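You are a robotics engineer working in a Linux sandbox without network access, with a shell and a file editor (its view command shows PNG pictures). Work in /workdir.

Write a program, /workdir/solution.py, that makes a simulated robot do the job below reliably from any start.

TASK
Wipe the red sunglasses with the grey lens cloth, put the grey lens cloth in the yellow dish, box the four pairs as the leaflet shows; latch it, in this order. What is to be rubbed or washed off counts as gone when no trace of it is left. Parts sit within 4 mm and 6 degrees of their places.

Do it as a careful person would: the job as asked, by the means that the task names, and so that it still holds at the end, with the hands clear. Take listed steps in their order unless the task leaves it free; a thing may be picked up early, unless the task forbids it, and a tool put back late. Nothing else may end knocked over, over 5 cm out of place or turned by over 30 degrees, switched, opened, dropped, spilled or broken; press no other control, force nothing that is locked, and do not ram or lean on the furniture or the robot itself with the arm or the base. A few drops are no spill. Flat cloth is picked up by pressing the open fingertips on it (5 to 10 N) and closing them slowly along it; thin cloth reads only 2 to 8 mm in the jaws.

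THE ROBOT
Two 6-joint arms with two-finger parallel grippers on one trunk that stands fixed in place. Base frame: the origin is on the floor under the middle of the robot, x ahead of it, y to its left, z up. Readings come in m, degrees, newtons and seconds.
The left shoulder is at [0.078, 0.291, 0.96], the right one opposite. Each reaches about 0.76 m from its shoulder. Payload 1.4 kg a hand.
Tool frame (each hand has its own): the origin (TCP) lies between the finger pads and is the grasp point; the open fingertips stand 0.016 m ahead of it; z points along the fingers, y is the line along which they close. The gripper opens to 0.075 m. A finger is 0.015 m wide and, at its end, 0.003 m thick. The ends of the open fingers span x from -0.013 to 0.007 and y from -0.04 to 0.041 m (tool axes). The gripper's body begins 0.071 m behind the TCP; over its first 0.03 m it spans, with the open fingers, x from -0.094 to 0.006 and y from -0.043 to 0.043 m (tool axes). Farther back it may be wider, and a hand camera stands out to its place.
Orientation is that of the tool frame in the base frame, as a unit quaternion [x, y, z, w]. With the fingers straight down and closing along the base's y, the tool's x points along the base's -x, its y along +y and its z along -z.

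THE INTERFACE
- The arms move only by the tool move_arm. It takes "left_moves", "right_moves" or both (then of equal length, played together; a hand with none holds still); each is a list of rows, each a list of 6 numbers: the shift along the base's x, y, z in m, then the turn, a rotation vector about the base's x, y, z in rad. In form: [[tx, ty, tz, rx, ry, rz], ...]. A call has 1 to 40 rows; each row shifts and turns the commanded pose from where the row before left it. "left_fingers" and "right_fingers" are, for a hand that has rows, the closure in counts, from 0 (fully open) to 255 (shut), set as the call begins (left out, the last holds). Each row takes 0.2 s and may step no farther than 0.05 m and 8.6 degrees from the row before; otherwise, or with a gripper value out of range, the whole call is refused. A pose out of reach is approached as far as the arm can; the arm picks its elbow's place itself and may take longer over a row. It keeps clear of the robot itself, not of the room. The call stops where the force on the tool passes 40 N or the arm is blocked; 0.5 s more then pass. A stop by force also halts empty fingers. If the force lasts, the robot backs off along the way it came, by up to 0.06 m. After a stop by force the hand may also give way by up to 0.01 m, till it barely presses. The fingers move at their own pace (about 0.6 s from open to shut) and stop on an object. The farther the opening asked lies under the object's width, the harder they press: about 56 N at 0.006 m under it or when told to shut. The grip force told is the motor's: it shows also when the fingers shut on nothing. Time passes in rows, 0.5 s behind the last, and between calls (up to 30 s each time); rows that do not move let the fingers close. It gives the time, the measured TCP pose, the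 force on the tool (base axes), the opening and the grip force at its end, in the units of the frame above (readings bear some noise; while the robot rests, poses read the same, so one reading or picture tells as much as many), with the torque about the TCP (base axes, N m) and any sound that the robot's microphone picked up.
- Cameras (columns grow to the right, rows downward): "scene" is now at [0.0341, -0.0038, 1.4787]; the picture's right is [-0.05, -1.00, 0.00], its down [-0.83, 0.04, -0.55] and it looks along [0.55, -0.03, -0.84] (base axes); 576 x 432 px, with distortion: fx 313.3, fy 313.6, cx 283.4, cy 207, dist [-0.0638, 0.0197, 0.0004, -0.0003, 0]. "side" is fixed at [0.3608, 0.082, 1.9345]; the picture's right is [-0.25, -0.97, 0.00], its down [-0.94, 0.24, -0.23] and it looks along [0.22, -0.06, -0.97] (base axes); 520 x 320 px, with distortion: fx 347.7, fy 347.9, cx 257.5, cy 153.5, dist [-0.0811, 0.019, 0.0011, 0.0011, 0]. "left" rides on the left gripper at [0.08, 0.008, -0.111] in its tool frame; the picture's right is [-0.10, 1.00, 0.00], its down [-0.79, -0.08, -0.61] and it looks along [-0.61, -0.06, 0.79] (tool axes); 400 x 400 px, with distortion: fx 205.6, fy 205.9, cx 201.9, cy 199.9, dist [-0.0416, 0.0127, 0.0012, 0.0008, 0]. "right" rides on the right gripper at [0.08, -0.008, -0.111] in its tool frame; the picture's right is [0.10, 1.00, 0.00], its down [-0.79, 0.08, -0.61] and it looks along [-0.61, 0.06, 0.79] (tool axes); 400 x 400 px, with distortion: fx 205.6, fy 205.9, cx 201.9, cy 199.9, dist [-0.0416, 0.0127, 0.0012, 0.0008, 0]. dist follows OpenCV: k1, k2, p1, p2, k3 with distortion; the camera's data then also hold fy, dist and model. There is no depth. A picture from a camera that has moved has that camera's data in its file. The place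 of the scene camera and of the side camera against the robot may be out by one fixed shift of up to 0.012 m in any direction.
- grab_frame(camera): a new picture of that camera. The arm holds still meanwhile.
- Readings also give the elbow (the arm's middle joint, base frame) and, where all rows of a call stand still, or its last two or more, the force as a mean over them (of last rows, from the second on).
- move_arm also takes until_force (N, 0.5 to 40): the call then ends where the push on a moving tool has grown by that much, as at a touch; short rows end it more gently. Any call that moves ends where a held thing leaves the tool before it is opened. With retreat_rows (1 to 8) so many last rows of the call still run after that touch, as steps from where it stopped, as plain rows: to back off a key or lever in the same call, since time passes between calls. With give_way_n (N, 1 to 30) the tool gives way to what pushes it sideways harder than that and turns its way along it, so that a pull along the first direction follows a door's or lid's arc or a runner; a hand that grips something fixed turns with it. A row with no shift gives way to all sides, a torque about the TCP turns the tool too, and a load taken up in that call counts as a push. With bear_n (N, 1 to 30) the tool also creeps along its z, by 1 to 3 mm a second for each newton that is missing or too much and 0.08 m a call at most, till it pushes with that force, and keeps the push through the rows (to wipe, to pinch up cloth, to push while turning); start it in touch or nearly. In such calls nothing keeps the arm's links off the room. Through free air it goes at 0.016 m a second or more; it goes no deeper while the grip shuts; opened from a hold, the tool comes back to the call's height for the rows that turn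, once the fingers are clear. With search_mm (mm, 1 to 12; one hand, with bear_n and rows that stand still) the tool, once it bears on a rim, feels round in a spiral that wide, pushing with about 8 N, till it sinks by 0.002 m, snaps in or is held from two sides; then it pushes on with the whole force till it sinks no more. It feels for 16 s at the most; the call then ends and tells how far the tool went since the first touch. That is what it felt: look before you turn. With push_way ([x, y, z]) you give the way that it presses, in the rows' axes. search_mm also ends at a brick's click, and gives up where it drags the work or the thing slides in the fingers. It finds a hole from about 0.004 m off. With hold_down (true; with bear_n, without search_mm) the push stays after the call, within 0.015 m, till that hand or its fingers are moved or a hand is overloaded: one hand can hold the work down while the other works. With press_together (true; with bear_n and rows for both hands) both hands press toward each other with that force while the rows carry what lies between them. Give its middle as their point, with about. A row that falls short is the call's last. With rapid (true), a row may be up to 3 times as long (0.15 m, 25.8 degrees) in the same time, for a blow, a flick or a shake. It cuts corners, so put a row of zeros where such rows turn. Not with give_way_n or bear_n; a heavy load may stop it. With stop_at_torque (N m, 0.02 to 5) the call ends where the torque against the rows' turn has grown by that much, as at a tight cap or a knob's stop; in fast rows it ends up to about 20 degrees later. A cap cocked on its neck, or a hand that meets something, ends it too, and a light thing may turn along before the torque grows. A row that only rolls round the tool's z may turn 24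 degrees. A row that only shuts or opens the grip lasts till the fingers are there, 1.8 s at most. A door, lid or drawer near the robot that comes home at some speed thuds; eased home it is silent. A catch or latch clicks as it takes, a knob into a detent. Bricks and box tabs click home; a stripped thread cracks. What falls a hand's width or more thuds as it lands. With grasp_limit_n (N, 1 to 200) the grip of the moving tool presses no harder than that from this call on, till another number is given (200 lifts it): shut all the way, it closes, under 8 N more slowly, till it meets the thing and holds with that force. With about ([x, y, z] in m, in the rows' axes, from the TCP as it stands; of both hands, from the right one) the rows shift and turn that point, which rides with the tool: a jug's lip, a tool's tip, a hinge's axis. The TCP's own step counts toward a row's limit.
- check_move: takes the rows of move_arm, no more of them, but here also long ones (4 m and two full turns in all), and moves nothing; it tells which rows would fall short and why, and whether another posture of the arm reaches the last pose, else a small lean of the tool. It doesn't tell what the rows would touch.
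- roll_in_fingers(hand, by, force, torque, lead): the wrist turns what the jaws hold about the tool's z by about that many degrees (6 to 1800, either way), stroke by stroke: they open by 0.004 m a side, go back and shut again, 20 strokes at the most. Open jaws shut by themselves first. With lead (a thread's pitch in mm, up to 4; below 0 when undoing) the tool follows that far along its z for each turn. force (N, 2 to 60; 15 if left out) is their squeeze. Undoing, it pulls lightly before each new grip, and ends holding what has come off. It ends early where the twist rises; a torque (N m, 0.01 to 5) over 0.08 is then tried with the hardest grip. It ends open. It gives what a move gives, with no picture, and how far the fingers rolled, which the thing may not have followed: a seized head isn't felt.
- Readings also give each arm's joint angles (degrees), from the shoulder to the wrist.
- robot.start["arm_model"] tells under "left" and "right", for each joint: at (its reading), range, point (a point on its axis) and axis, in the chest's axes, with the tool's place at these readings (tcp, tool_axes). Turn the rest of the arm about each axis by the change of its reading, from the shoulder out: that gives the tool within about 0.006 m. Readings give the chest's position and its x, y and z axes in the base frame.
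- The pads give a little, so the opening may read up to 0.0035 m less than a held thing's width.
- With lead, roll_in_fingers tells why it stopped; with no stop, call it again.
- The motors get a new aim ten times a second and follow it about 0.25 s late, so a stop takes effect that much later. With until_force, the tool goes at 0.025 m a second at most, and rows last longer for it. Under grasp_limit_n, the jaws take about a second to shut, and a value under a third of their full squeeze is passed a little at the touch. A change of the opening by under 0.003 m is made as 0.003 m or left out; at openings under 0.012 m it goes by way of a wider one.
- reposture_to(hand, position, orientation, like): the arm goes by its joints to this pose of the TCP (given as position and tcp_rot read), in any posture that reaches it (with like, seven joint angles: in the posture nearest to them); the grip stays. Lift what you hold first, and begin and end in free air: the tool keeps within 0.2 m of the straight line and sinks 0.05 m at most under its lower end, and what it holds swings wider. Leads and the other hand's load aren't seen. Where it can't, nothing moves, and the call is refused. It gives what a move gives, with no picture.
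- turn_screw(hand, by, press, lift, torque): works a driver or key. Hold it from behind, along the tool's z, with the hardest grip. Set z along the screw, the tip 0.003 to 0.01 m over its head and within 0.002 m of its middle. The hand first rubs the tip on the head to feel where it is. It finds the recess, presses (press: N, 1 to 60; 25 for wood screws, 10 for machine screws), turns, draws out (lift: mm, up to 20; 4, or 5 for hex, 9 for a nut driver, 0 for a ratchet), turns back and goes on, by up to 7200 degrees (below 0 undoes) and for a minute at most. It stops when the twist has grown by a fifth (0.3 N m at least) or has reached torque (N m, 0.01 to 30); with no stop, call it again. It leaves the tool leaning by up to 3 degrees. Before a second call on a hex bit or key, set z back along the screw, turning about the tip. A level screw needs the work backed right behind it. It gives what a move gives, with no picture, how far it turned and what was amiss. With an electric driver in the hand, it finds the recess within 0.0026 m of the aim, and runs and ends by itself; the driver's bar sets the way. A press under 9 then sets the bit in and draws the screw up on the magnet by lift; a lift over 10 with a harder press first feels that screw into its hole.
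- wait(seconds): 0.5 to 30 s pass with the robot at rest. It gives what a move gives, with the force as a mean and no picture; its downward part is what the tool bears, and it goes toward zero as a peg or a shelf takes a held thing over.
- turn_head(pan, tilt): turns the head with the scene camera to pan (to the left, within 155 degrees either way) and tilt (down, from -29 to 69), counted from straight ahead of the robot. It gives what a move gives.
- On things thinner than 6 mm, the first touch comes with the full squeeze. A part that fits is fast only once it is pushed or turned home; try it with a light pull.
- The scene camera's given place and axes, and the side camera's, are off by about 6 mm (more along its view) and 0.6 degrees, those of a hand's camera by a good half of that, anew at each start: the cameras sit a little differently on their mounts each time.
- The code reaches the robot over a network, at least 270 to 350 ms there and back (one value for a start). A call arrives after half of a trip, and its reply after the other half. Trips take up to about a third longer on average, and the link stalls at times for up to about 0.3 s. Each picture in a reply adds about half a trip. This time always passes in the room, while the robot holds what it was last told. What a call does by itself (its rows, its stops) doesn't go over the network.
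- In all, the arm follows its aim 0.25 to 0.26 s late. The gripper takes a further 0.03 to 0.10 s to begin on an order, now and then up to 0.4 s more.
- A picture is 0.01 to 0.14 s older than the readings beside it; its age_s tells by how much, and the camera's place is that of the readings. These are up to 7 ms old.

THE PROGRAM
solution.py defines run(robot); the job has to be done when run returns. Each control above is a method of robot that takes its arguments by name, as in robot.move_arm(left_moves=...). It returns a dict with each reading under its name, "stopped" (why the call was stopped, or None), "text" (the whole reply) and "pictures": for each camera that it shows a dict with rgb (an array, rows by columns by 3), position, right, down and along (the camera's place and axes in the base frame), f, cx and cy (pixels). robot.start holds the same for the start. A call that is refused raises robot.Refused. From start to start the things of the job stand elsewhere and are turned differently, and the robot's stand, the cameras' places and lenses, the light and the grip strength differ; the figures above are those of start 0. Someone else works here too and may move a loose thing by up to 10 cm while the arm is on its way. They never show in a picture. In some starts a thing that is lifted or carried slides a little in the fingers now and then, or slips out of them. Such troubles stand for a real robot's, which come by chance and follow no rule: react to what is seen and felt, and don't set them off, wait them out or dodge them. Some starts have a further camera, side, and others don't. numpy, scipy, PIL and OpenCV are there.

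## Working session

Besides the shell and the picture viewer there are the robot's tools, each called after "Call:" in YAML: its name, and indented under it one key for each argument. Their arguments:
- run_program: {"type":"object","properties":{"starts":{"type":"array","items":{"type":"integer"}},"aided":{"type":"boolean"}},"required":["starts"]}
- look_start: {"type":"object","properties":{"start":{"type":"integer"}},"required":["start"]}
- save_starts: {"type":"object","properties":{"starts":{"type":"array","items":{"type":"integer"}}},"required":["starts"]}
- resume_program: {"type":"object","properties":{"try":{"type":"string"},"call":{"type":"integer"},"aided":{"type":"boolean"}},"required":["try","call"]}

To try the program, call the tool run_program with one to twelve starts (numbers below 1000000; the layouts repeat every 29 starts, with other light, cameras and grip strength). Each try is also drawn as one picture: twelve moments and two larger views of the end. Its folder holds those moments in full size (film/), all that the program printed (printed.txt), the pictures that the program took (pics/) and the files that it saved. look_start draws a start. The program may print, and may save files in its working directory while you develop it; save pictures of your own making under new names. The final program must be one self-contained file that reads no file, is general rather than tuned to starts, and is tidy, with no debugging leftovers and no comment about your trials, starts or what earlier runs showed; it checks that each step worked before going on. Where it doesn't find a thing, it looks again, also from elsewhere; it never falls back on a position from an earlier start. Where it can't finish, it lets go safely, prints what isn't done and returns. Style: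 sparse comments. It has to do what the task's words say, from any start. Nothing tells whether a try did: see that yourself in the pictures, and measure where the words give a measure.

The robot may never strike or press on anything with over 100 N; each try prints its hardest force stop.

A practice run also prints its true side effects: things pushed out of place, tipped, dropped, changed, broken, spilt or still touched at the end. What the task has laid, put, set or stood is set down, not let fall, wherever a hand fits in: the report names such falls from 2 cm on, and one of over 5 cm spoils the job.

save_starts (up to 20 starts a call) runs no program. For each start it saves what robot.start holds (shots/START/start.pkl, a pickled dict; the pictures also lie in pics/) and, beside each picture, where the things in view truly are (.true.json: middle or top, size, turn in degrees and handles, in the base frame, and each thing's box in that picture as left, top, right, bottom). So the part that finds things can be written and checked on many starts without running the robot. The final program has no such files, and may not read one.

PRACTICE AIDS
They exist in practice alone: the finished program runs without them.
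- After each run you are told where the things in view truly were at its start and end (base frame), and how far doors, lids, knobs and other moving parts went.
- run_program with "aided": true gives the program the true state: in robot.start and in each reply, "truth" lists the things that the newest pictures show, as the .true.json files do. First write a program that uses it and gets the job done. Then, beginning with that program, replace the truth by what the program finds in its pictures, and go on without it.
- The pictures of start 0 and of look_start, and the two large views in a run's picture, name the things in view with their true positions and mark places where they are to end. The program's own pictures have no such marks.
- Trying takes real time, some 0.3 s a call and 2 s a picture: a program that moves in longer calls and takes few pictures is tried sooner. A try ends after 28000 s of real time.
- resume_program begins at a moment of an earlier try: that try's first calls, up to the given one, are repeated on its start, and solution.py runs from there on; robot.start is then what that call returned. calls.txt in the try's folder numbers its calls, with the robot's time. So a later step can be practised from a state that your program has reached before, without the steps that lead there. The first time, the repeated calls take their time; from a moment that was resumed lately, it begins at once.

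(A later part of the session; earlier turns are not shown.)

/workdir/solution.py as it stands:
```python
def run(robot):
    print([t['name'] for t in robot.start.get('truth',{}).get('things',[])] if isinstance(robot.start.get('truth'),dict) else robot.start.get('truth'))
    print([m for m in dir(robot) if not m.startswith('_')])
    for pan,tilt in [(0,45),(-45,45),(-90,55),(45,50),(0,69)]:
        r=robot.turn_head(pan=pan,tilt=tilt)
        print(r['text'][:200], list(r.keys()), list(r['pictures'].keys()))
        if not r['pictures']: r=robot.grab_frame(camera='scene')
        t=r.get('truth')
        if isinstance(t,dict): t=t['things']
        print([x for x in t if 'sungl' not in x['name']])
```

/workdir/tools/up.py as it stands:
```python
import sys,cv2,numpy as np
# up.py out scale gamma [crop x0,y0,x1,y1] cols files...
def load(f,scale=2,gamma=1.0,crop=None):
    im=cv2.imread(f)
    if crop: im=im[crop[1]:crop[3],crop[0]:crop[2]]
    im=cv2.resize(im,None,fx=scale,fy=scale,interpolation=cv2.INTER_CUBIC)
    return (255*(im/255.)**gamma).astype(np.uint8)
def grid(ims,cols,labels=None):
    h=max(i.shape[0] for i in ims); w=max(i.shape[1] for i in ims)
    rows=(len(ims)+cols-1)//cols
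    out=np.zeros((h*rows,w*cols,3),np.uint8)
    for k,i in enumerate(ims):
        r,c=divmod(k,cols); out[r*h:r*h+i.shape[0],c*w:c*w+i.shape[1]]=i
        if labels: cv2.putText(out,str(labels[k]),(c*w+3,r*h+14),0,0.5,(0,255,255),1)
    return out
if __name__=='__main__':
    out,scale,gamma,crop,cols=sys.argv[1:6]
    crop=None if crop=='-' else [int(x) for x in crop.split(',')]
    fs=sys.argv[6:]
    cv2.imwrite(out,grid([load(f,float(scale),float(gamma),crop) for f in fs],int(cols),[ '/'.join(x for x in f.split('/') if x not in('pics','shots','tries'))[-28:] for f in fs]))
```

Call:
run_program:
  starts: [1]
  aided: true

```text
start 1: the program ran to its end; ended at 13 s after 10 calls; force stops 0; side effects: none; picture: runs/003_start1/film.png
truly, at the start (base frame, m): red sunglasses middle [0.426, 0.195, 0.776], turned -90.0 degrees; dish top [0.686, 0.219, 0.754], turned -90.0 degrees; green sunglasses middle [0.426, -0.195, 0.776], turned -90.0 degrees; orange sunglasses middle [0.423, 0.365, 0.775], turned -90.0 degrees; white sunglasses middle [0.426, -0.37, 0.776], turned -90.0 degrees; red sunglasses right temple middle [0.515, 0.27, 0.775], turned to 0.0 degrees (shut 88.0, open 0.0); orange sunglasses left temple middle [0.51, 0.301, 0.776], turned to 0.0 degrees (shut 84.0, open 0.0); red sunglasses left temple middle [0.515, 0.12, 0.775], turned to 0.0 degrees (shut 84.0, open 0.0); white sunglasses left temple middle [0.515, -0.445, 0.775], turned to 0.0 degrees (shut 84.0, open 0.0); sunglasses box middle [0.487, 0.0, 0.769], turned -90.0 degrees; orange sunglasses right temple middle [0.51, 0.429, 0.776], turned to 0.0 degrees (shut 88.0, open 0.0); padded display board middle [0.487, 0.0, 0.751], turned -90.0 degrees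; white sunglasses right temple middle [0.515, -0.295, 0.775], turned to 0.0 degrees (shut 88.0, open 0.0); green sunglasses left temple middle [0.515, -0.27, 0.776], turned to 0.0 degrees (shut 84.0, open 0.0); brass clasp middle [0.63, 0.0, 0.991], turned to 90.0 degrees (shut 0.0, open 90.0); sunglasses box lid middle [0.623, 0.0, 0.877], turned to 100.0 degrees (shut 0.0, open 100.0)
truly, at the end (base frame, m): red sunglasses middle [0.426, 0.195, 0.776], turned -90.0 degrees; dish top [0.686, 0.219, 0.754], turned -90.0 degrees; green sunglasses middle [0.426, -0.195, 0.776], turned -90.0 degrees; orange sunglasses middle [0.423, 0.365, 0.775], turned -90.0 degrees; white sunglasses middle [0.426, -0.37, 0.776], turned -90.0 degrees; red sunglasses right temple middle [0.515, 0.27, 0.775], turned to 0.0 degrees (shut 88.0, open 0.0); orange sunglasses left temple middle [0.51, 0.301, 0.776], turned to 0.0 degrees (shut 84.0, open 0.0); red sunglasses left temple middle [0.515, 0.12, 0.775], turned to 0.0 degrees (shut 84.0, open 0.0); white sunglasses left temple middle [0.515, -0.445, 0.775], turned to 0.0 degrees (shut 84.0, open 0.0); sunglasses box middle [0.487, 0.0, 0.769], turned -90.0 degrees; orange sunglasses right temple middle [0.51, 0.429, 0.776], turned to 0.0 degrees (shut 88.0, open 0.0); padded display board middle [0.487, 0.0, 0.751], turned -90.0 degrees; white sunglasses right temple middle [0.515, -0.295, 0.775], turned to 0.0 degrees (shut 88.0, open 0.0); green sunglasses left temple middle [0.515, -0.27, 0.776], turned to 0.0 degrees (shut 84.0, open 0.0); brass clasp middle [0.63, 0.0, 0.991], turned to 90.0 degrees (shut 0.0, open 90.0); sunglasses box lid middle [0.623, 0.0, 0.877], turned to 100.0 degrees (shut 0.0, open 100.0)
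truly, parts that move: red sunglasses right temple turns from 88 (shut) to 0 (open) degrees: 0 at the start, 0 to 0 on the way, 0 at the end; orange sunglasses left temple turns from 84 (shut) to 0 (open) degrees: 0 at the start, 0 to 0 on the way, 0 at the end; red sunglasses left temple turns from 84 (shut) to 0 (open) degrees: 0 at the start, 0 to 0 on the way, 0 at the end; white sunglasses left temple turns from 84 (shut) to 0 (open) degrees: 0 at the start, 0 to 0 on the way, 0 at the end; orange sunglasses right temple turns from 88 (shut) to 0 (open) degrees: 0 at the start, 0 to 0 on the way, 0 at the end; white sunglasses right temple turns from 88 (shut) to 0 (open) degrees: 0 at the start, 0 to 0 on the way, 0 at the end; green sunglasses left temple turns from 84 (shut) to 0 (open) degrees: 0 at the start, 0 to 0 on the way, 0 at the end; brass clasp turns from 0 (shut) to 90 (open) degrees: 90 at the start, 90 to 90 on the way, 90 at the end
s': [[0.635, 0.0, 1.002]], 'moves': 'turns', 'axis': [0.0, 1.0, 0.0], 'pivot': [0.627, 0.0, 0.976], 'now': 90.0, 'shut_open': [0.0, 90.0]}, {'name': 'yellow dish', 'centre': [0.686, 0.219, 0.759], 'size': [0.19, 0.16, 0.018], 'yaw': -90.0, 'tilt': 0, 'foot_top_z': [0.75, 0.768]}]
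clock: 9.5
left_position: [0.3296, 0.2201, 0.9712]
left_tcp_rot: [0.003, 1.0, -0.002, 0.003]
left_contact_force: [0.8, 0.0, 1.1]
left_torque: [-0.01, 0.02, 0.01]
left_grip_width: 0.0751
left_finger_fo ['stopped', 'text', 'clock', 'left_position', 'left_tcp_rot', 'left_contact_force', 'left_torque', 'left_grip_width', 'left_finger_force', 'left_joint angles', 'left_elbow', 'right_position', 'right_tcp_rot', 'right_contact_force', 'right_torque', 'right_grip_width', 'right_finger_force', 'right_joint angles', 'right_elbow', 'chest position', 'chest axes', 'head pan, tilt', 'truth', 'pictures'] []
[{'name': 'dish', 'top': [0.686, 0.219, 0.754], 'size': [0.184, 0.154], 'yaw': -90.0}, {'name': 'padded display board', 'centre': [0.487, 0.0, 0.751], 'size': [0.9, 0.208, 0.005], 'yaw': -90.0, 'tilt': 0, 'foot_top_z': [0.748, 0.753]}, {'name': 'brass clasp', 'centre': [0.63, 0.0, 0.991], 'handles': [[0.635, 0.0, 1.002]], 'moves': 'turns', 'axis': [0.0, 1.0, 0.0], 'pivot': [0.627, 0.0, 0.976], 'now': 90.0, 'shut_open': [0.0, 90.0]}, {'name': 'yellow dish', 'centre': [0.686, 0.219, 0.759], 'size': [0.19, 0.16, 0.018], 'yaw': -90.0, 'tilt': 0, 'foot_top_z': [0.75, 0.768]}]
clock: 11.9
left_position: [0.3296, 0.2201, 0.9712]
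left_tcp_rot: [0.003, 1.0, -0.002, 0.003]
left_contact_force: [-0.5, -0.1, -0.2]
left_torque: [0.0, 0.01, -0.02]
left_grip_width: 0.0751
left_finger ['stopped', 'text', 'clock', 'left_position', 'left_tcp_rot', 'left_contact_force', 'left_torque', 'left_grip_width', 'left_finger_force', 'left_joint angles', 'left_elbow', 'right_position', 'right_tcp_rot', 'right_contact_force', 'right_torque', 'right_grip_width', 'right_finger_force', 'right_joint angles', 'right_elbow', 'chest position', 'chest axes', 'head pan, tilt', 'truth', 'pictures'] []
[{'name': 'dish', 'top': [0.686, 0.219, 0.754], 'size': [0.184, 0.154], 'yaw': -90.0}, {'name': 'padded display board', 'centre': [0.487, 0.0, 0.751], 'size': [0.9, 0.208, 0.005], 'yaw': -90.0, 'tilt': 0, 'foot_top_z': [0.748, 0.753]}, {'name': 'brass clasp', 'centre': [0.63, 0.0, 0.991], 'handles': [[0.635, 0.0, 1.002]], 'moves': 'turns', 'axis': [0.0, 1.0, 0.0], 'pivot': [0.627, 0.0, 0.976], 'now': 90.0, 'shut_open': [0.0, 90.0]}]
```

Call:
look_start:
  start: 16

```text
clock: 0.0
left_position: [0.2895, 0.1646, 1.023]
left_tcp_rot: [0.004, 1.0, -0.012, 0.001]
left_contact_force: [0.4, 1.0, -0.4]
left_torque: [-0.02, -0.01, 0.01]
left_grip_width: 0.075
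left_finger_force: 0.1
left_joint angles: [25.7, 7.3, 0.0, 87.0, 85.0, 88.7, 25.2]
left_elbow: [0.1079, 0.277, 1.2222]
right_position: [0.2696, -0.0608, 1.0143]
right_tcp_rot: [-0.007, 1.0, 0.001, 0.011]
right_contact_force: [0.4, -0.7, 0.0]
right_torque: [0.0, 0.0, -0.01]
right_grip_width: 0.075
right_finger_force: 0.1
right_joint angles: [43.8, 16.7, 0.0, 77.3, 85.0, 90.9, 43.0]
right_elbow: [0.1288, -0.2339, 1.213]
chest position: [-0.0001, 0.0, 0.9602]
chest axes: [[1.0, -0.0002, 0.0], [0.0002, 1.0, 0.0], [0.0, 0.0, 1.0]]
head pan, tilt: [0.7, 58.2]
pictures: runs/004_start16/pics/000_scene.png, runs/004_start16/pics/000_right.png, runs/004_start16/pics/000_left.png, runs/004_start16/pics/000_side.png
```

```bash
cd /workdir; ls -R runs/003_start1; head -c 600 runs/003_start1/printed.txt; echo; grep -o "\['check.*" runs/003_start1/printed.txt;  grep -c cloth runs/003_start1/printed.txt; cat runs/003_start1/calls.txt; python3 tools/up.py v/a.png 1 0.7 - 3 runs/003_start1/pics/*.png
```

```text
runs/003_start1:
calls.txt
film
film.png
pics
printed.txt
solution.py

runs/003_start1/film:
00_0s.png
01_2s.png
02_2s.png
03_4s.png
04_4s.png
05_6s.png
06_6s.png
07_10s.png
08_10s.png
09_12s.png
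10_12s.png
11_13s.png

runs/003_start1/pics:
000_left.json
000_left.png
000_right.json
000_right.png
000_scene.json
000_scene.png
000_side.json
000_side.png
002_scene.json
002_scene.png
004_scene.json
004_scene.png
006_scene.json
006_scene.png
008_scene.json
008_scene.png
010_scene.json
010_scene.png
[{'name': 'red sunglasses', 'centre': [0.426, 0.195, 0.776], 'size': [0.159, 0.019, 0.046], 'yaw': -90.0, 'tilt': 0, 'foot_top_z': [0.753, 0.799]}, {'name': 'dish', 'top': [0.686, 0.219, 0.754], 'size': [0.184, 0.154], 'yaw': -90.0}, {'name': 'green sunglasses', 'centre': [0.426, -0.195, 0.776], 'size': [0.159, 0.019, 0.044], 'yaw': -90.0, 'tilt': 0, 'foot_top_z': [0.753, 0.798]}, {'name': 'orange sunglasses', 'centre': [0.423, 0.365, 0.775], 'size': [0.137, 0.014, 0.044], 'yaw': -90.0, 'tilt': 0, 'foot_top_z': [0.753, 0.797]}, {'name': 'white sunglasses', 'centre': [0.426, -0.37, 0.776], 'siz
0
1 1.3 s turn_head
2 1.7 s grab_frame
3 3.7 s turn_head
4 4.0 s grab_frame
5 6.1 s turn_head
6 6.4 s grab_frame
7 9.5 s turn_head
8 9.8 s grab_frame
9 11.9 s turn_head
10 12.2 s grab_frame
```

View /workdir/runs/003_start1/film.png

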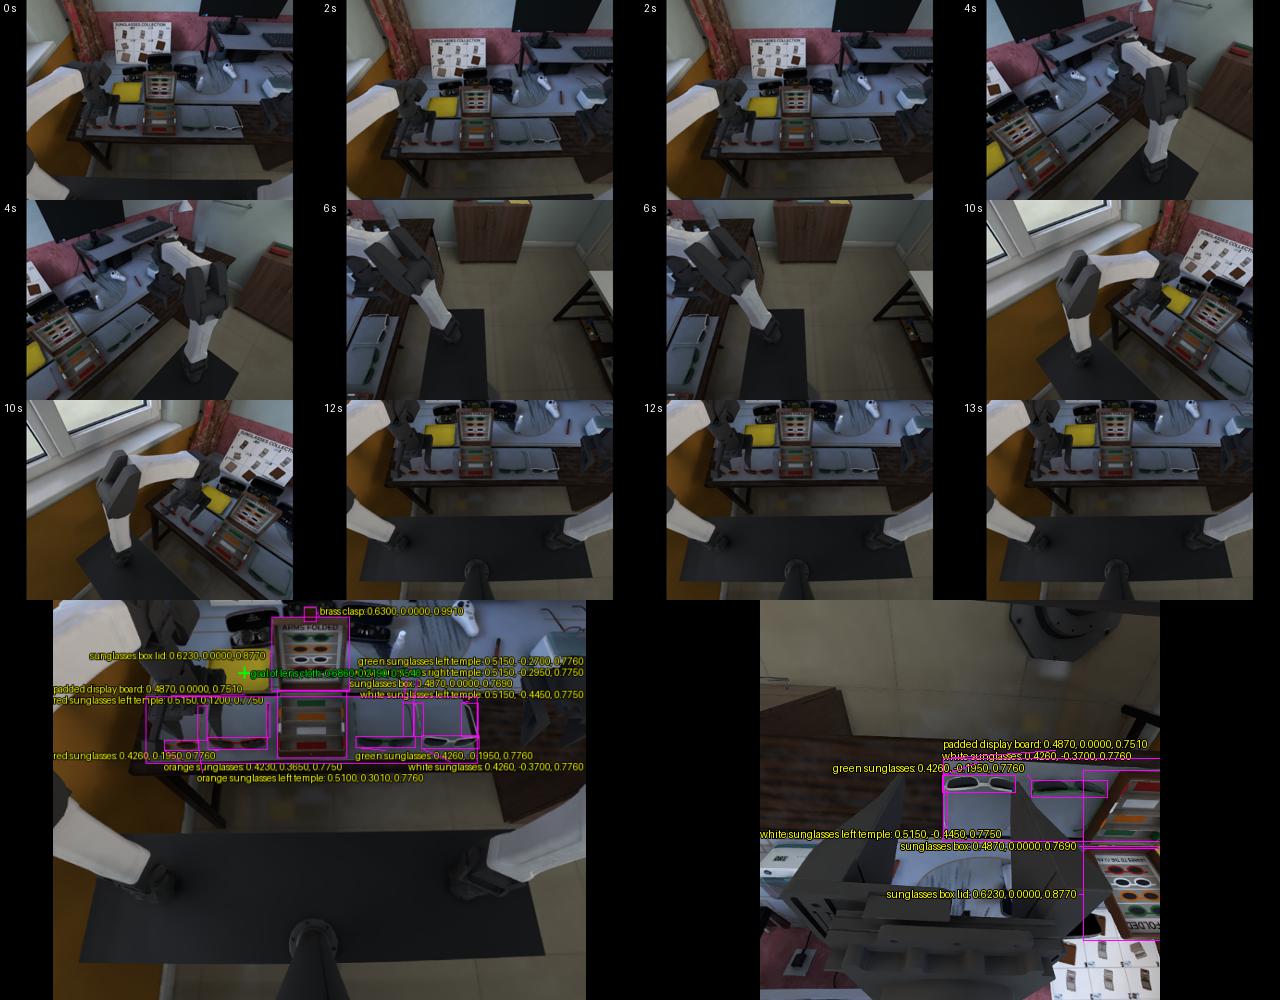

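View /workdir/v/a.png

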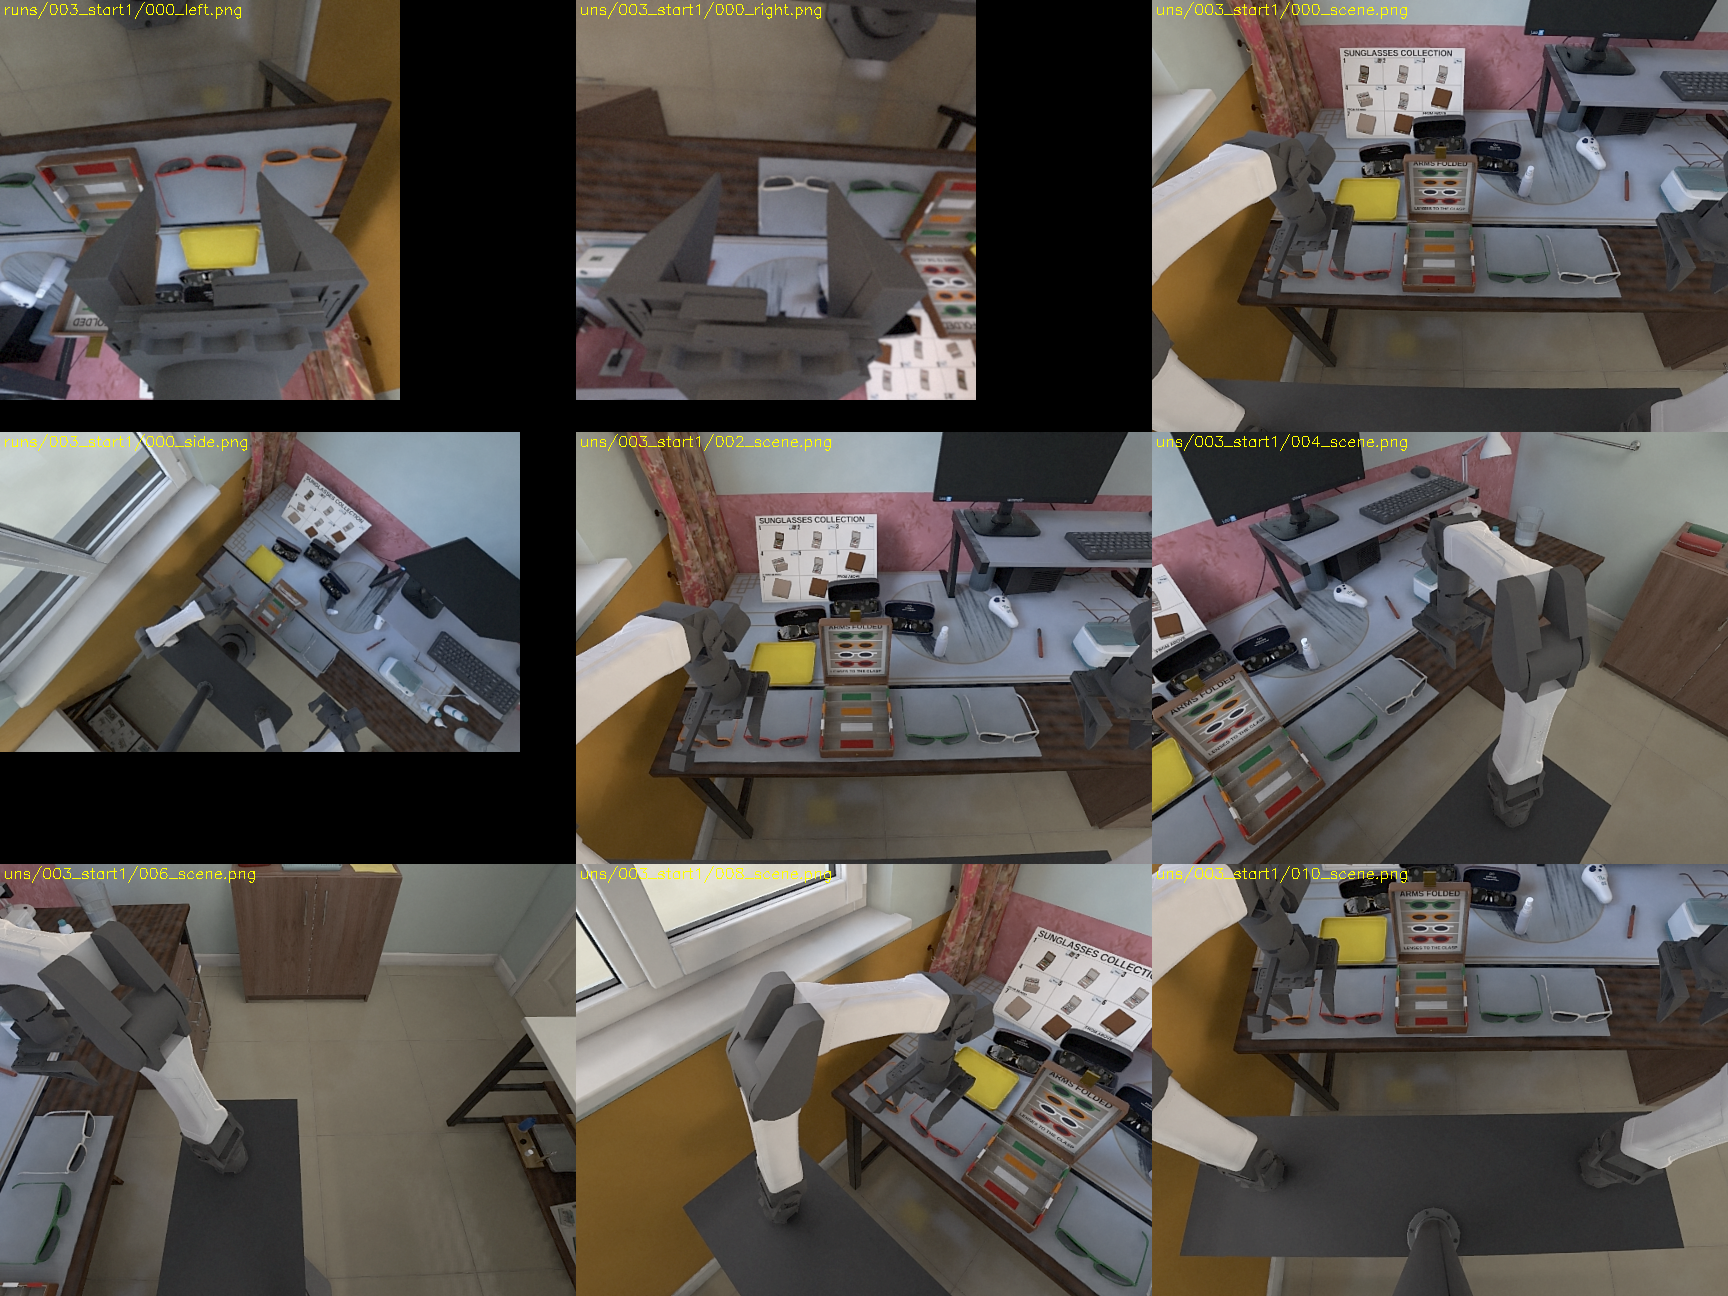

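```bash
cd /workdir; cat > tools/cam.py <<'E'
import numpy as np, cv2, json, pickle
def loadpic(f):
    f=f[:-4] if f.endswith('.png') else f
    p=json.load(open(f+'.json')); p['rgb']=cv2.imread(f+'.png')[:,:,::-1].copy(); return p
def project(p,P):
    P=np.asarray(P,float)
    d=P-np.array(p['position'])
    z=d@np.array(p['along']); x=d@np.array(p['right'])/z; y=d@np.array(p['down'])/z
    k1,k2,p1,p2,k3=p['dist']; r=x*x+y*y; s=1+r*(k1+r*(k2+r*k3))
    return np.stack([p['cx']+p['f']*(x*s+2*p1*x*y+p2*(r+2*x*x)),p['cy']+p['fy']*(y*s+p1*(r+2*y*y)+2*p2*x*y)],-1)
def ortho(p,x0,x1,y0,y1,z,res):
    X,Y=np.meshgrid(np.arange(x1,x0,-res),np.arange(y1,y0,-res),indexing='ij')
    uv=project(p,np.stack([X,Y,X*0+z],-1)).astype(np.float32)
    return cv2.remap(p['rgb'],uv[...,0],uv[...,1],cv2.INTER_CUBIC)
def gam(im,g=0.7): return (255*(im/255.)**g).astype(np.uint8)
E
python3 - <<'E'
import sys; sys.path.insert(0,'tools')
from cam import *; from up import grid
ims=[]
for s,dx,dy in[(13,0,0),(17,-.05,.05),(6,0,0),(2,0,0)]:
    p=loadpic(f'shots/{s}/pics/000_side.png')
    ims.append(gam(ortho(p,0.33+dx,1.0+dx,-0.6+dy,0.52+dy,0.753,0.0013),0.8)[:,:,::-1])
cv2.imwrite('v/a.png',grid(ims,2))
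E
```

```text
(no output)
```

View /workdir/v/a.png

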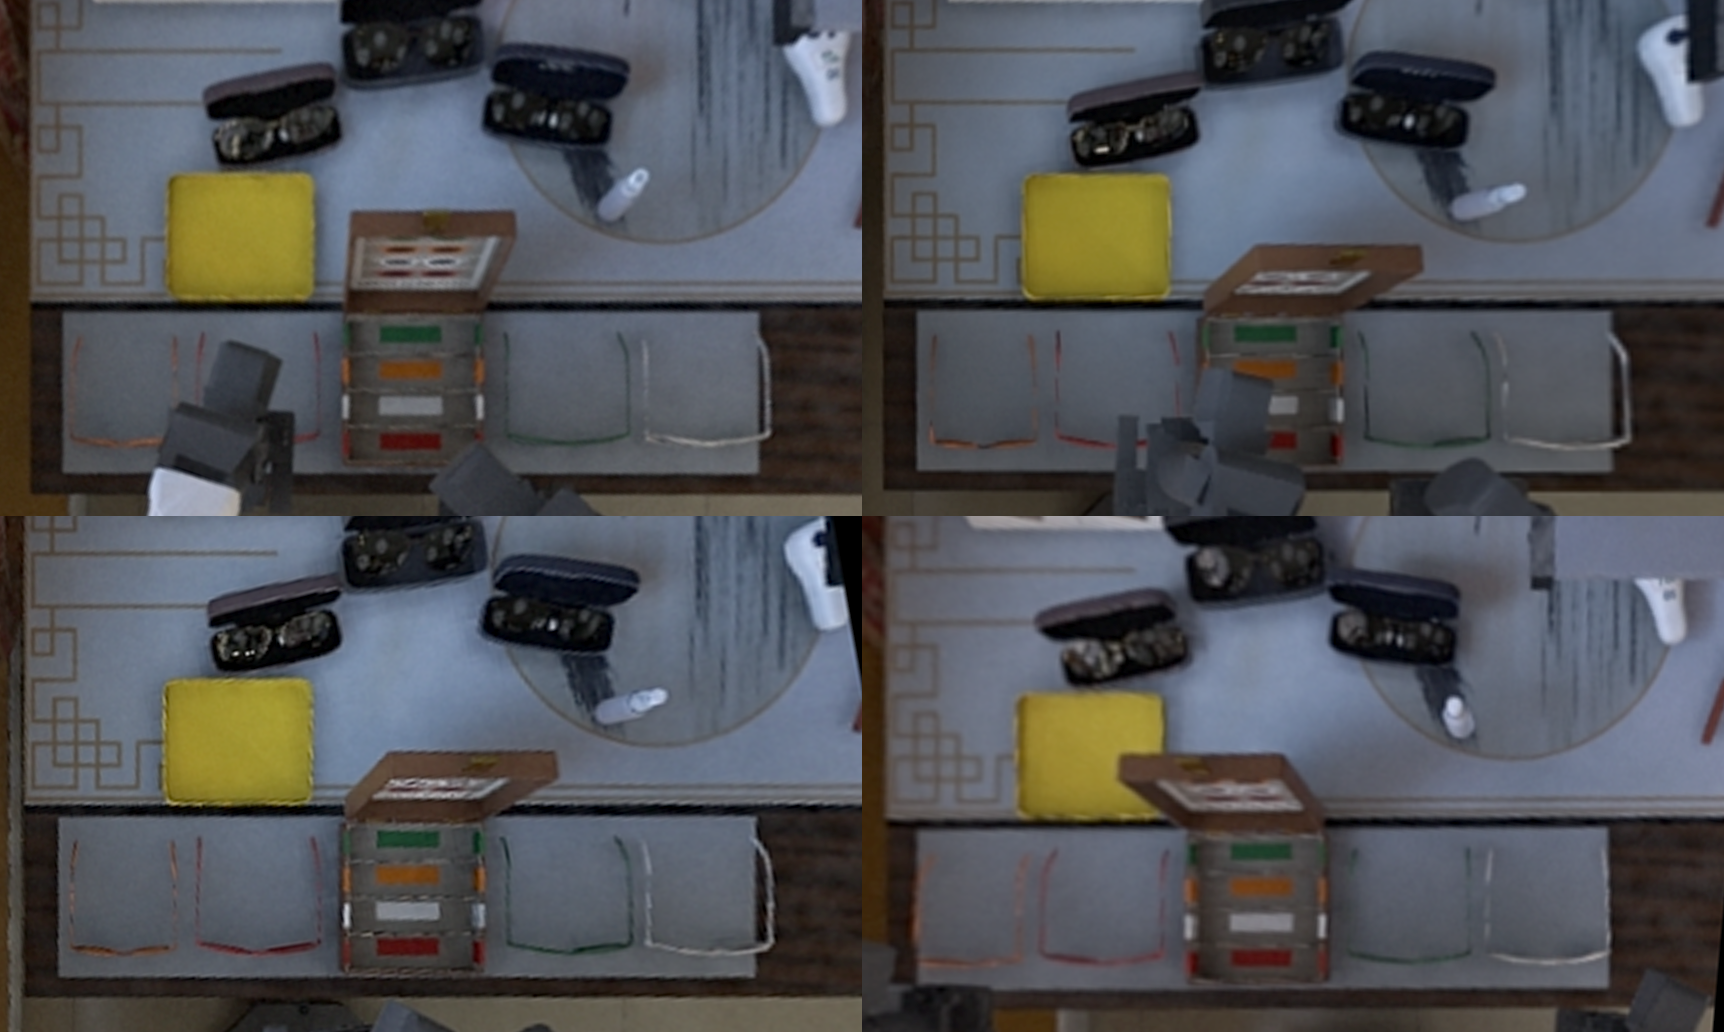

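```bash
cd /workdir; cat > base.py <<'E'
import numpy as np, cv2, json, pickle
from scipy.spatial.transform import Rotation as Rot
np.set_printoptions(precision=4,suppress=True,linewidth=200)
DOWN=Rot.from_quat([0,1,0,0])
def ori(yaw=0,pitch=0,roll=0):
    # pitch>0: fingers point forward
    return Rot.from_euler('ZYX',[yaw,-pitch,roll],degrees=True)*DOWN
class Bot:
    def __init__(s,robot):
        s.r=robot; s.last=robot.start; s.log=[]; s.n=0
    def note(s,r,tag=''):
        s.last=r; s.n+=1
        s.log.append(dict({k:v for k,v in r.items() if k!='pictures'},n=s.n,tag=tag))
        return r
    def save(s): pickle.dump(s.log,open('log.pkl','wb'))
    def pos(s,h): return np.array(s.last[h+'_position'])
    def rot(s,h): return Rot.from_quat(s.last[h+'_tcp_rot'])
    def force(s,h): return np.array(s.last[h+'_contact_force'])
    def show(s,h,tag=''):
        r=s.last
        print(s.n,tag,h,'t',r['clock'],'p',s.pos(h),'F',s.force(h),'w',r[h+'_grip_width'],'q',r[h+'_joint angles'],r['stopped'])
    def rel(s,h,d,rv=(0,0,0),n=None,step=0.03,hold=0,fingers=None,**k):
        d=np.array(d,float); rv=np.array(rv,float)
        n=n or int(max(1,np.ceil(np.linalg.norm(d)/step),np.ceil(np.linalg.norm(rv)/0.12)))
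        rows=[list(np.r_[d,rv]/n)]*n+[[0]*6]*hold
        a={h+'_moves':rows}
        if fingers is not None: a[h+'_fingers']=fingers
        return s.note(s.r.move_arm(**a,**k))
    def go(s,h,p,R=None,**k):
        rv=(R*s.rot(h).inv()).as_rotvec() if R is not None else np.zeros(3)
        r=s.rel(h,np.array(p)-s.pos(h),rv,**k)
        s.show(h,'go %s err %s'%(np.array(p),(s.pos(h)-p)*1000))
        return r
    def pic(s,c):
        return s.note(s.r.grab_frame(camera=c),c)['pictures'][c]
E
cat base.py > solution.py; cat >> solution.py <<'E'
def run(robot):
    b=Bot(robot)
    def pic(c):
        b.pic(c); print('  pic',b.n,[t for t in b.last['truth'] if 'sungl' not in t['name'] and t['name'] not in('dish','yellow dish','padded display board','brass clasp')])
    r=b.go('left',[0.45,0.25,1.0],ori()); print(r['text'], r['pictures'].keys()); pic('left')
    b.go('left',[0.65,0.25,1.0],ori(0,10)); pic('left')
    b.go('left',[0.75,0.22,1.08],ori(0,60)); pic('left')
    b.go('left',[0.68,0.22,1.0],ori(-60,20)); pic('left')
    b.go('left',[0.35,0.35,1.0],ori()); pic('left')
    b.go('right',[0.45,-0.25,1.0],ori()); pic('right')
    b.go('right',[0.65,-0.25,1.0],ori(0,10)); pic('right')
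    b.go('right',[0.68,-0.22,1.0],ori(60,20)); pic('right')
    b.go('right',[0.5,-0.55,1.0],ori(-30,10)); pic('right')
    b.go('right',[0.25,-0.45,1.0],ori(0,0)); pic('right')
    pic('scene');pic('side')
    b.save()
E
```

```text
(no output)
```

Call:
run_program:
  starts: [13]
  aided: true

```text
start 13: the program crashed; ended at 2 s after 2 calls; force stops 0; side effects: none; picture: runs/005_start13/film.png
truly, at the start (base frame, m): red sunglasses middle [0.426, 0.195, 0.776], turned -90.0 degrees; dish top [0.686, 0.219, 0.754], turned -90.0 degrees; green sunglasses middle [0.426, -0.195, 0.776], turned -90.0 degrees; orange sunglasses middle [0.423, 0.365, 0.775], turned -90.0 degrees; white sunglasses middle [0.426, -0.37, 0.776], turned -90.0 degrees; red sunglasses right temple middle [0.515, 0.27, 0.775], turned to 0.0 degrees (shut 88.0, open 0.0); orange sunglasses left temple middle [0.51, 0.301, 0.776], turned to 0.0 degrees (shut 84.0, open 0.0); red sunglasses left temple middle [0.515, 0.12, 0.775], turned to 0.0 degrees (shut 84.0, open 0.0); sunglasses box middle [0.487, 0.0, 0.769], turned -90.0 degrees; padded display board middle [0.487, 0.0, 0.751], turned -90.0 degrees; green sunglasses right temple middle [0.515, -0.12, 0.776], turned to 0.0 degrees (shut 88.0, open 0.0); orange sunglasses right temple middle [0.51, 0.429, 0.776], turned to 0.0 degrees (shut 88.0, open 0.0); brass clasp middle [0.63, 0.0, 0.991], turned to 90.0 degrees (shut 0.0, open 90.0); sunglasses box lid middle [0.623, 0.0, 0.877], turned to 100.0 degrees (shut 0.0, open 100.0); green sunglasses left temple middle [0.515, -0.27, 0.776], turned to 0.0 degrees (shut 84.0, open 0.0); white sunglasses right temple middle [0.515, -0.295, 0.775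], turned to 0.0 degrees (shut 88.0, open 0.0)
truly, at the end (base frame, m): red sunglasses middle [0.426, 0.195, 0.776], turned -90.0 degrees; dish top [0.686, 0.219, 0.754], turned -90.0 degrees; green sunglasses middle [0.426, -0.195, 0.776], turned -90.0 degrees; orange sunglasses middle [0.423, 0.365, 0.775], turned -90.0 degrees; white sunglasses middle [0.426, -0.37, 0.776], turned -90.0 degrees; red sunglasses right temple middle [0.515, 0.27, 0.775], turned to 0.0 degrees (shut 88.0, open 0.0); orange sunglasses left temple middle [0.51, 0.301, 0.776], turned to 0.0 degrees (shut 84.0, open 0.0); red sunglasses left temple middle [0.515, 0.12, 0.775], turned to 0.0 degrees (shut 84.0, open 0.0); orange sunglasses right temple middle [0.51, 0.429, 0.776], turned to 0.0 degrees (shut 88.0, open 0.0); brass clasp middle [0.63, 0.0, 0.991], turned to 90.0 degrees (shut 0.0, open 90.0); sunglasses box middle [0.487, 0.0, 0.769], turned -90.0 degrees; sunglasses box lid middle [0.623, 0.0, 0.877], turned to 100.0 degrees (shut 0.0, open 100.0); padded display board middle [0.487, 0.0, 0.751], turned -90.0 degrees; green sunglasses right temple middle [0.515, -0.12, 0.776], turned to 0.0 degrees (shut 88.0, open 0.0); yellow dish middle [0.686, 0.219, 0.759], turned -90.0 degrees; green sunglasses left temple middle [0.515, -0.27, 0.776], turned to 0.0 degrees (shut 84.0, open 0.0)
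truly, parts that move: red sunglasses right temple turns from 88 (shut) to 0 (open) degrees: 0 at the start, 0 to 0 on the way, 0 at the end; orange sunglasses left temple turns from 84 (shut) to 0 (open) degrees: 0 at the start, 0 to 0 on the way, 0 at the end; red sunglasses left temple turns from 84 (shut) to 0 (open) degrees: 0 at the start, 0 to 0 on the way, 0 at the end; green sunglasses right temple turns from 88 (shut) to 0 (open) degrees: 0 at the start, 0 to 0 on the way, 0 at the end; orange sunglasses right temple turns from 88 (shut) to 0 (open) degrees: 0 at the start, 0 to 0 on the way, 0 at the end; brass clasp turns from 0 (shut) to 90 (open) degrees: 90 at the start, 90 to 90 on the way, 90 at the end; sunglasses box lid turns from 0 (shut) to 100 (open) degrees: 100 at the start, 100 to 100 on the way, 100 at the end; green sunglasses left temple turns from 84 (shut) to 0 (open) degrees: 0 at the start, 0 to 0 on the way, 0 at the end
1 go [0.45 0.25 1.  ] err [-25.3 -12.   -5.1] left t 1.7 p [0.4247 0.238  0.9949] F [-5.3  0.4 -2.8] w 0.075 q [8.5, 31.9, 0.0, 59.9, 86.5, 89.9, 8.8] None
clock: 1.7
left_position: [0.4247, 0.238, 0.9949]
left_tcp_rot: [-0.002, 1.0, -0.003, 0.015]
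left_contact_force: [-5.3, 0.4, -2.8]
left_torque: [-0.03, -0.07, 0.01]
left_grip_width: 0.075
left_finger_force: 0.0
left_joint angles: [8.5, 31.9, 0.0, 59.9, 86.5, 89.9, 8.8]
left_elbow: [0.218, 0.2762, 1.1841]
left hand out of reach, approached as far as the arm can: row 5 (row 5: joint 4 at its end (1 is at the shoulder); short by 0.028 m and 0.0 degrees)
right_position: [0.2704, -0.0577, 0.9994]
right_tcp_rot: [-0.008, 1.0, -0.001, 0.013]
right_contact_force: [-0.6, -0.1, 0.1]
right_torque: [0.06, 0.01, 0.01]
right_grip_width: 0.075
right_finger_force: 0.1
right_joint angles: [44.2, 16.9, 0.0, 80.5, 81.6, 91.1, 43.3]
right_elbow: [0.129, -0.233, 1.213]
left joints allow a turn about the tool's z of: [130.0, -110.0]
chest position: [-0.0001, 0.0001, 0.96]
chest axes: [[1.0, 0.0, 0.0], [0.0, 1.0, 0.0], [0.0, 0.0, 1.0]]
head pan, tilt: [1.0, 56.2] dict_keys([])
  pic 2 []
Traceback (most recent call last):
  File "solution.py", line 41, in run
    b.go('left',[0.65,0.25,1.0],ori(0,10)); pic('left')
    ~~~~^^^^^^^^^^^^^^^^^^^^^^^^^^^^^^^^^^
  File "solution.py", line 30, in go
    rv=(R*s.rot(h).inv()).as_rotvec() if R is not None else np.zeros(3)
          ~~~~~^^^
  File "solution.py", line 17, in rot
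    def rot(s,h): return Rot.from_quat(s.last[h+'_tcp_rot'])
                                       ~~~~~~^^^^^^^^^^^^^^
KeyError: 'left_tcp_rot'
```

```bash
cd /workdir; cat > tools/kin.py <<'E'
import numpy as np, pickle
from scipy.spatial.transform import Rotation as Rot
from scipy.optimize import least_squares
np.set_printoptions(precision=4,suppress=True,linewidth=200)
M=pickle.load(open('/workdir/shots/0/start.pkl','rb'))['arm_model']
DOWN=Rot.from_quat([0,1,0,0])
def ori(yaw=0,pitch=0,roll=0): return Rot.from_euler('ZYX',[yaw,-pitch,roll],degrees=True)*DOWN
J=[0,1,3,4,5,6]
def rodr(a,t):
    a=a/np.linalg.norm(a);K=np.array([[0,-a[2],a[1]],[a[2],0,-a[0]],[-a[1],a[0],0]])
    return np.eye(3)+np.sin(t)*K+(1-np.cos(t))*K@K
def fk(h,q,M=M,full=False):
    m=M[h]; R=np.eye(3); t=np.array([0,0,0.96]); P=[];A=[]
    if len(q)==7: q=np.array(q)[J]
    for j,a in zip(J,q):
        p=np.array(m['point'][j]); ax=np.array(m['axis'][j])
        P.append(R@p+t);A.append(R@ax)
        Rj=rodr(ax,np.radians(a-m['at'][j]))
        t=t+R@(p-Rj@p); R=R@Rj
    p=R@np.array(m['tcp'])+t; Rt=R@np.array(m['tool_axes']).T
    return (p,Rt,np.array(P),np.array(A)) if full else (p,Rt)
def ik(h,p,R,q0=None):
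    lim=np.array(M[h]['range'])[J]
    q=np.array(q0 if q0 is not None else [10,40,90,30,90,0.],float)
    Rm=R.as_matrix()
    for i in range(60):
        x,Rt,P,A=fk(h,q,full=True)
        e=np.r_[p-x,0.2*Rot.from_matrix(Rm@Rt.T).as_rotvec()]
        if np.abs(e).max()<1e-5: break
        Jm=np.r_[np.cross(A,x-P).T,0.2*A.T]
        dq=np.degrees(np.linalg.solve(Jm.T@Jm+1e-5*np.eye(6),Jm.T@e))
        q=np.clip(q+dq*min(1,20/np.abs(dq).max()),lim[:,0],lim[:,1])
    return q,np.linalg.norm(e)
if __name__=='__main__':
    for pitch in(-30,0,20,40,60,90):
        print('pitch',pitch)
        for z in (0.77,0.8,0.85,0.9,0.95,1.0,1.05,1.1):
            xs=[x for x in np.arange(0.1,0.86,0.02) if ik('left',np.array([x,0.3,z]),ori(0,pitch))[1]<1e-3]
            print('  z',z,(round(min(xs),2),round(max(xs),2)) if xs else None)
    x,Rt,P,A=fk('left',[0,40,90,40,90,0],full=True); print(x,Rt,(P-x)@Rt,A@Rt,sep='\n')
E
python3 tools/kin.py
```

```text
pitch -30
  z 0.77 (np.float64(0.1), np.float64(0.4))
  z 0.8 (np.float64(0.1), np.float64(0.4))
  z 0.85 (np.float64(0.1), np.float64(0.36))
  z 0.9 (np.float64(0.1), np.float64(0.32))
  z 0.95 (np.float64(0.1), np.float64(0.22))
  z 1.0 None
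  z 1.05 None
  z 1.1 None
pitch 0
  z 0.77 (np.float64(0.12), np.float64(0.54))
  z 0.8 (np.float64(0.1), np.float64(0.54))
  z 0.85 (np.float64(0.1), np.float64(0.52))
  z 0.9 (np.float64(0.1), np.float64(0.5))
  z 0.95 (np.float64(0.1), np.float64(0.46))
  z 1.0 (np.float64(0.16), np.float64(0.4))
  z 1.05 None
  z 1.1 None
pitch 20
  z 0.77 (np.float64(0.2), np.float64(0.62))
  z 0.8 (np.float64(0.16), np.float64(0.62))
  z 0.85 (np.float64(0.1), np.float64(0.62))
  z 0.9 (np.float64(0.1), np.float64(0.6))
  z 0.95 (np.float64(0.1), np.float64(0.58))
  z 1.0 (np.float64(0.12), np.float64(0.54))
  z 1.05 (np.float64(0.16), np.float64(0.5))
  z 1.1 (np.float64(0.26), np.float64(0.42))
pitch 40
  z 0.77 (np.float64(0.3), np.float64(0.7))
  z 0.8 (np.float64(0.28), np.float64(0.7))
  z 0.85 (np.float64(0.18), np.float64(0.7))
  z 0.9 (np.float64(0.16), np.float64(0.68))
  z 0.95 (np.float64(0.1), np.float64(0.66))
  z 1.0 (np.float64(0.1), np.float64(0.64))
  z 1.05 (np.float64(0.12), np.float64(0.62))
  z 1.1 (np.float64(0.16), np.float64(0.56))
pitch 60
  z 0.77 (np.float64(0.36), np.float64(0.78))
  z 0.8 (np.float64(0.36), np.float64(0.78))
  z 0.85 (np.float64(0.34), np.float64(0.78))
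  z 0.9 (np.float64(0.24), np.float64(0.76))
  z 0.95 (np.float64(0.22), np.float64(0.76))
  z 1.0 (np.float64(0.18), np.float64(0.74))
  z 1.05 (np.float64(0.1), np.float64(0.72))
  z 1.1 (np.float64(0.1), np.float64(0.68))
pitch 90
  z 0.77 (np.float64(0.64), np.float64(0.8))
  z 0.8 (np.float64(0.62), np.float64(0.82))
  z 0.85 (np.float64(0.6), np.float64(0.82))
  z 0.9 (np.float64(0.54), np.float64(0.82))
  z 0.95 (np.float64(0.4), np.float64(0.82))
  z 1.0 (np.float64(0.3), np.float64(0.82))
  z 1.05 (np.float64(0.28), np.float64(0.8))
  z 1.1 (np.float64(0.24), np.float64(0.8))
[0.4743 0.3    0.8065]
[[-0.9848  0.      0.1737]
 [ 0.      1.      0.0001]
 [-0.1737  0.0001 -0.9848]]
[[ 0.3885 -0.     -0.1829]
 [ 0.3616 -0.     -0.2197]
 [ 0.1595  0.     -0.3894]
 [-0.044  -0.     -0.2403]
 [-0.0835  0.     -0.1663]
 [-0.044  -0.     -0.131 ]]
[[ 0.1737 -0.0001  0.9848]
 [ 0.0001  1.      0.0001]
 [ 0.0001  1.      0.0001]
 [ 0.0001  1.      0.0001]
 [-0.9999  0.0001  0.    ]
 [-0.      0.     -0.9999]]
```

```bash
cd /workdir; sed -i 's/        s.last=r; s.n+=1/        s.last=dict(s.last,**r); s.n+=1/' base.py; sed -i "s/for k,v in r.items() if k!='pictures'/for k,v in s.last.items() if k!='pictures'/" base.py
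cat base.py > solution.py; cat >> solution.py <<'E'
def run(robot):
    b=Bot(robot)
    def pic(c):
        b.pic(c); print('  pic',b.n,[t for t in b.last['truth'] if 'sungl' not in t['name'] and t['name'] not in('dish','yellow dish','padded display board','brass clasp')])
    b.go('right',[0.28,-0.3,0.97],ori())
    b.go('left',[0.45,0.22,0.9],ori()); pic('left')
    b.go('left',[0.66,0.25,0.93],ori(0,40)); pic('left')
    b.go('left',[0.80,0.22,0.93],ori(0,80)); pic('left')
    b.go('left',[0.72,0.24,1.0],ori(0,60)); pic('left')
    b.go('left',[0.66,0.22,0.95],ori(-45,55)); pic('left')
    b.go('left',[0.4,0.25,0.95],ori())
    b.go('left',[0.37,0.195,0.83],ori(0,30)); pic('left')
    b.go('left',[0.39,0.195,0.79],ori(0,45)); pic('left')
    b.go('left',[0.28,0.25,0.8],ori(0,30))
    b.go('left',[0.28,0.25,0.65],ori(0,30)); pic('left')
    b.go('left',[0.28,0.25,0.9],ori(0,0))
    b.go('left',[0.25,0.45,0.95],ori()); pic('left')
    b.go('right',[0.45,-0.25,0.9],ori()); pic('right')
    b.go('right',[0.62,-0.3,0.97],ori(0,40)); pic('right')
    b.go('right',[0.64,-0.22,0.97],ori(45,55)); pic('right')
    b.go('right',[0.5,-0.55,0.97],ori(-30,25)); pic('right')
    b.go('right',[0.25,-0.5,0.97],ori(0,0)); pic('right')
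    pic('scene');pic('side')
    b.save()
E
```

```text
(no output)
```

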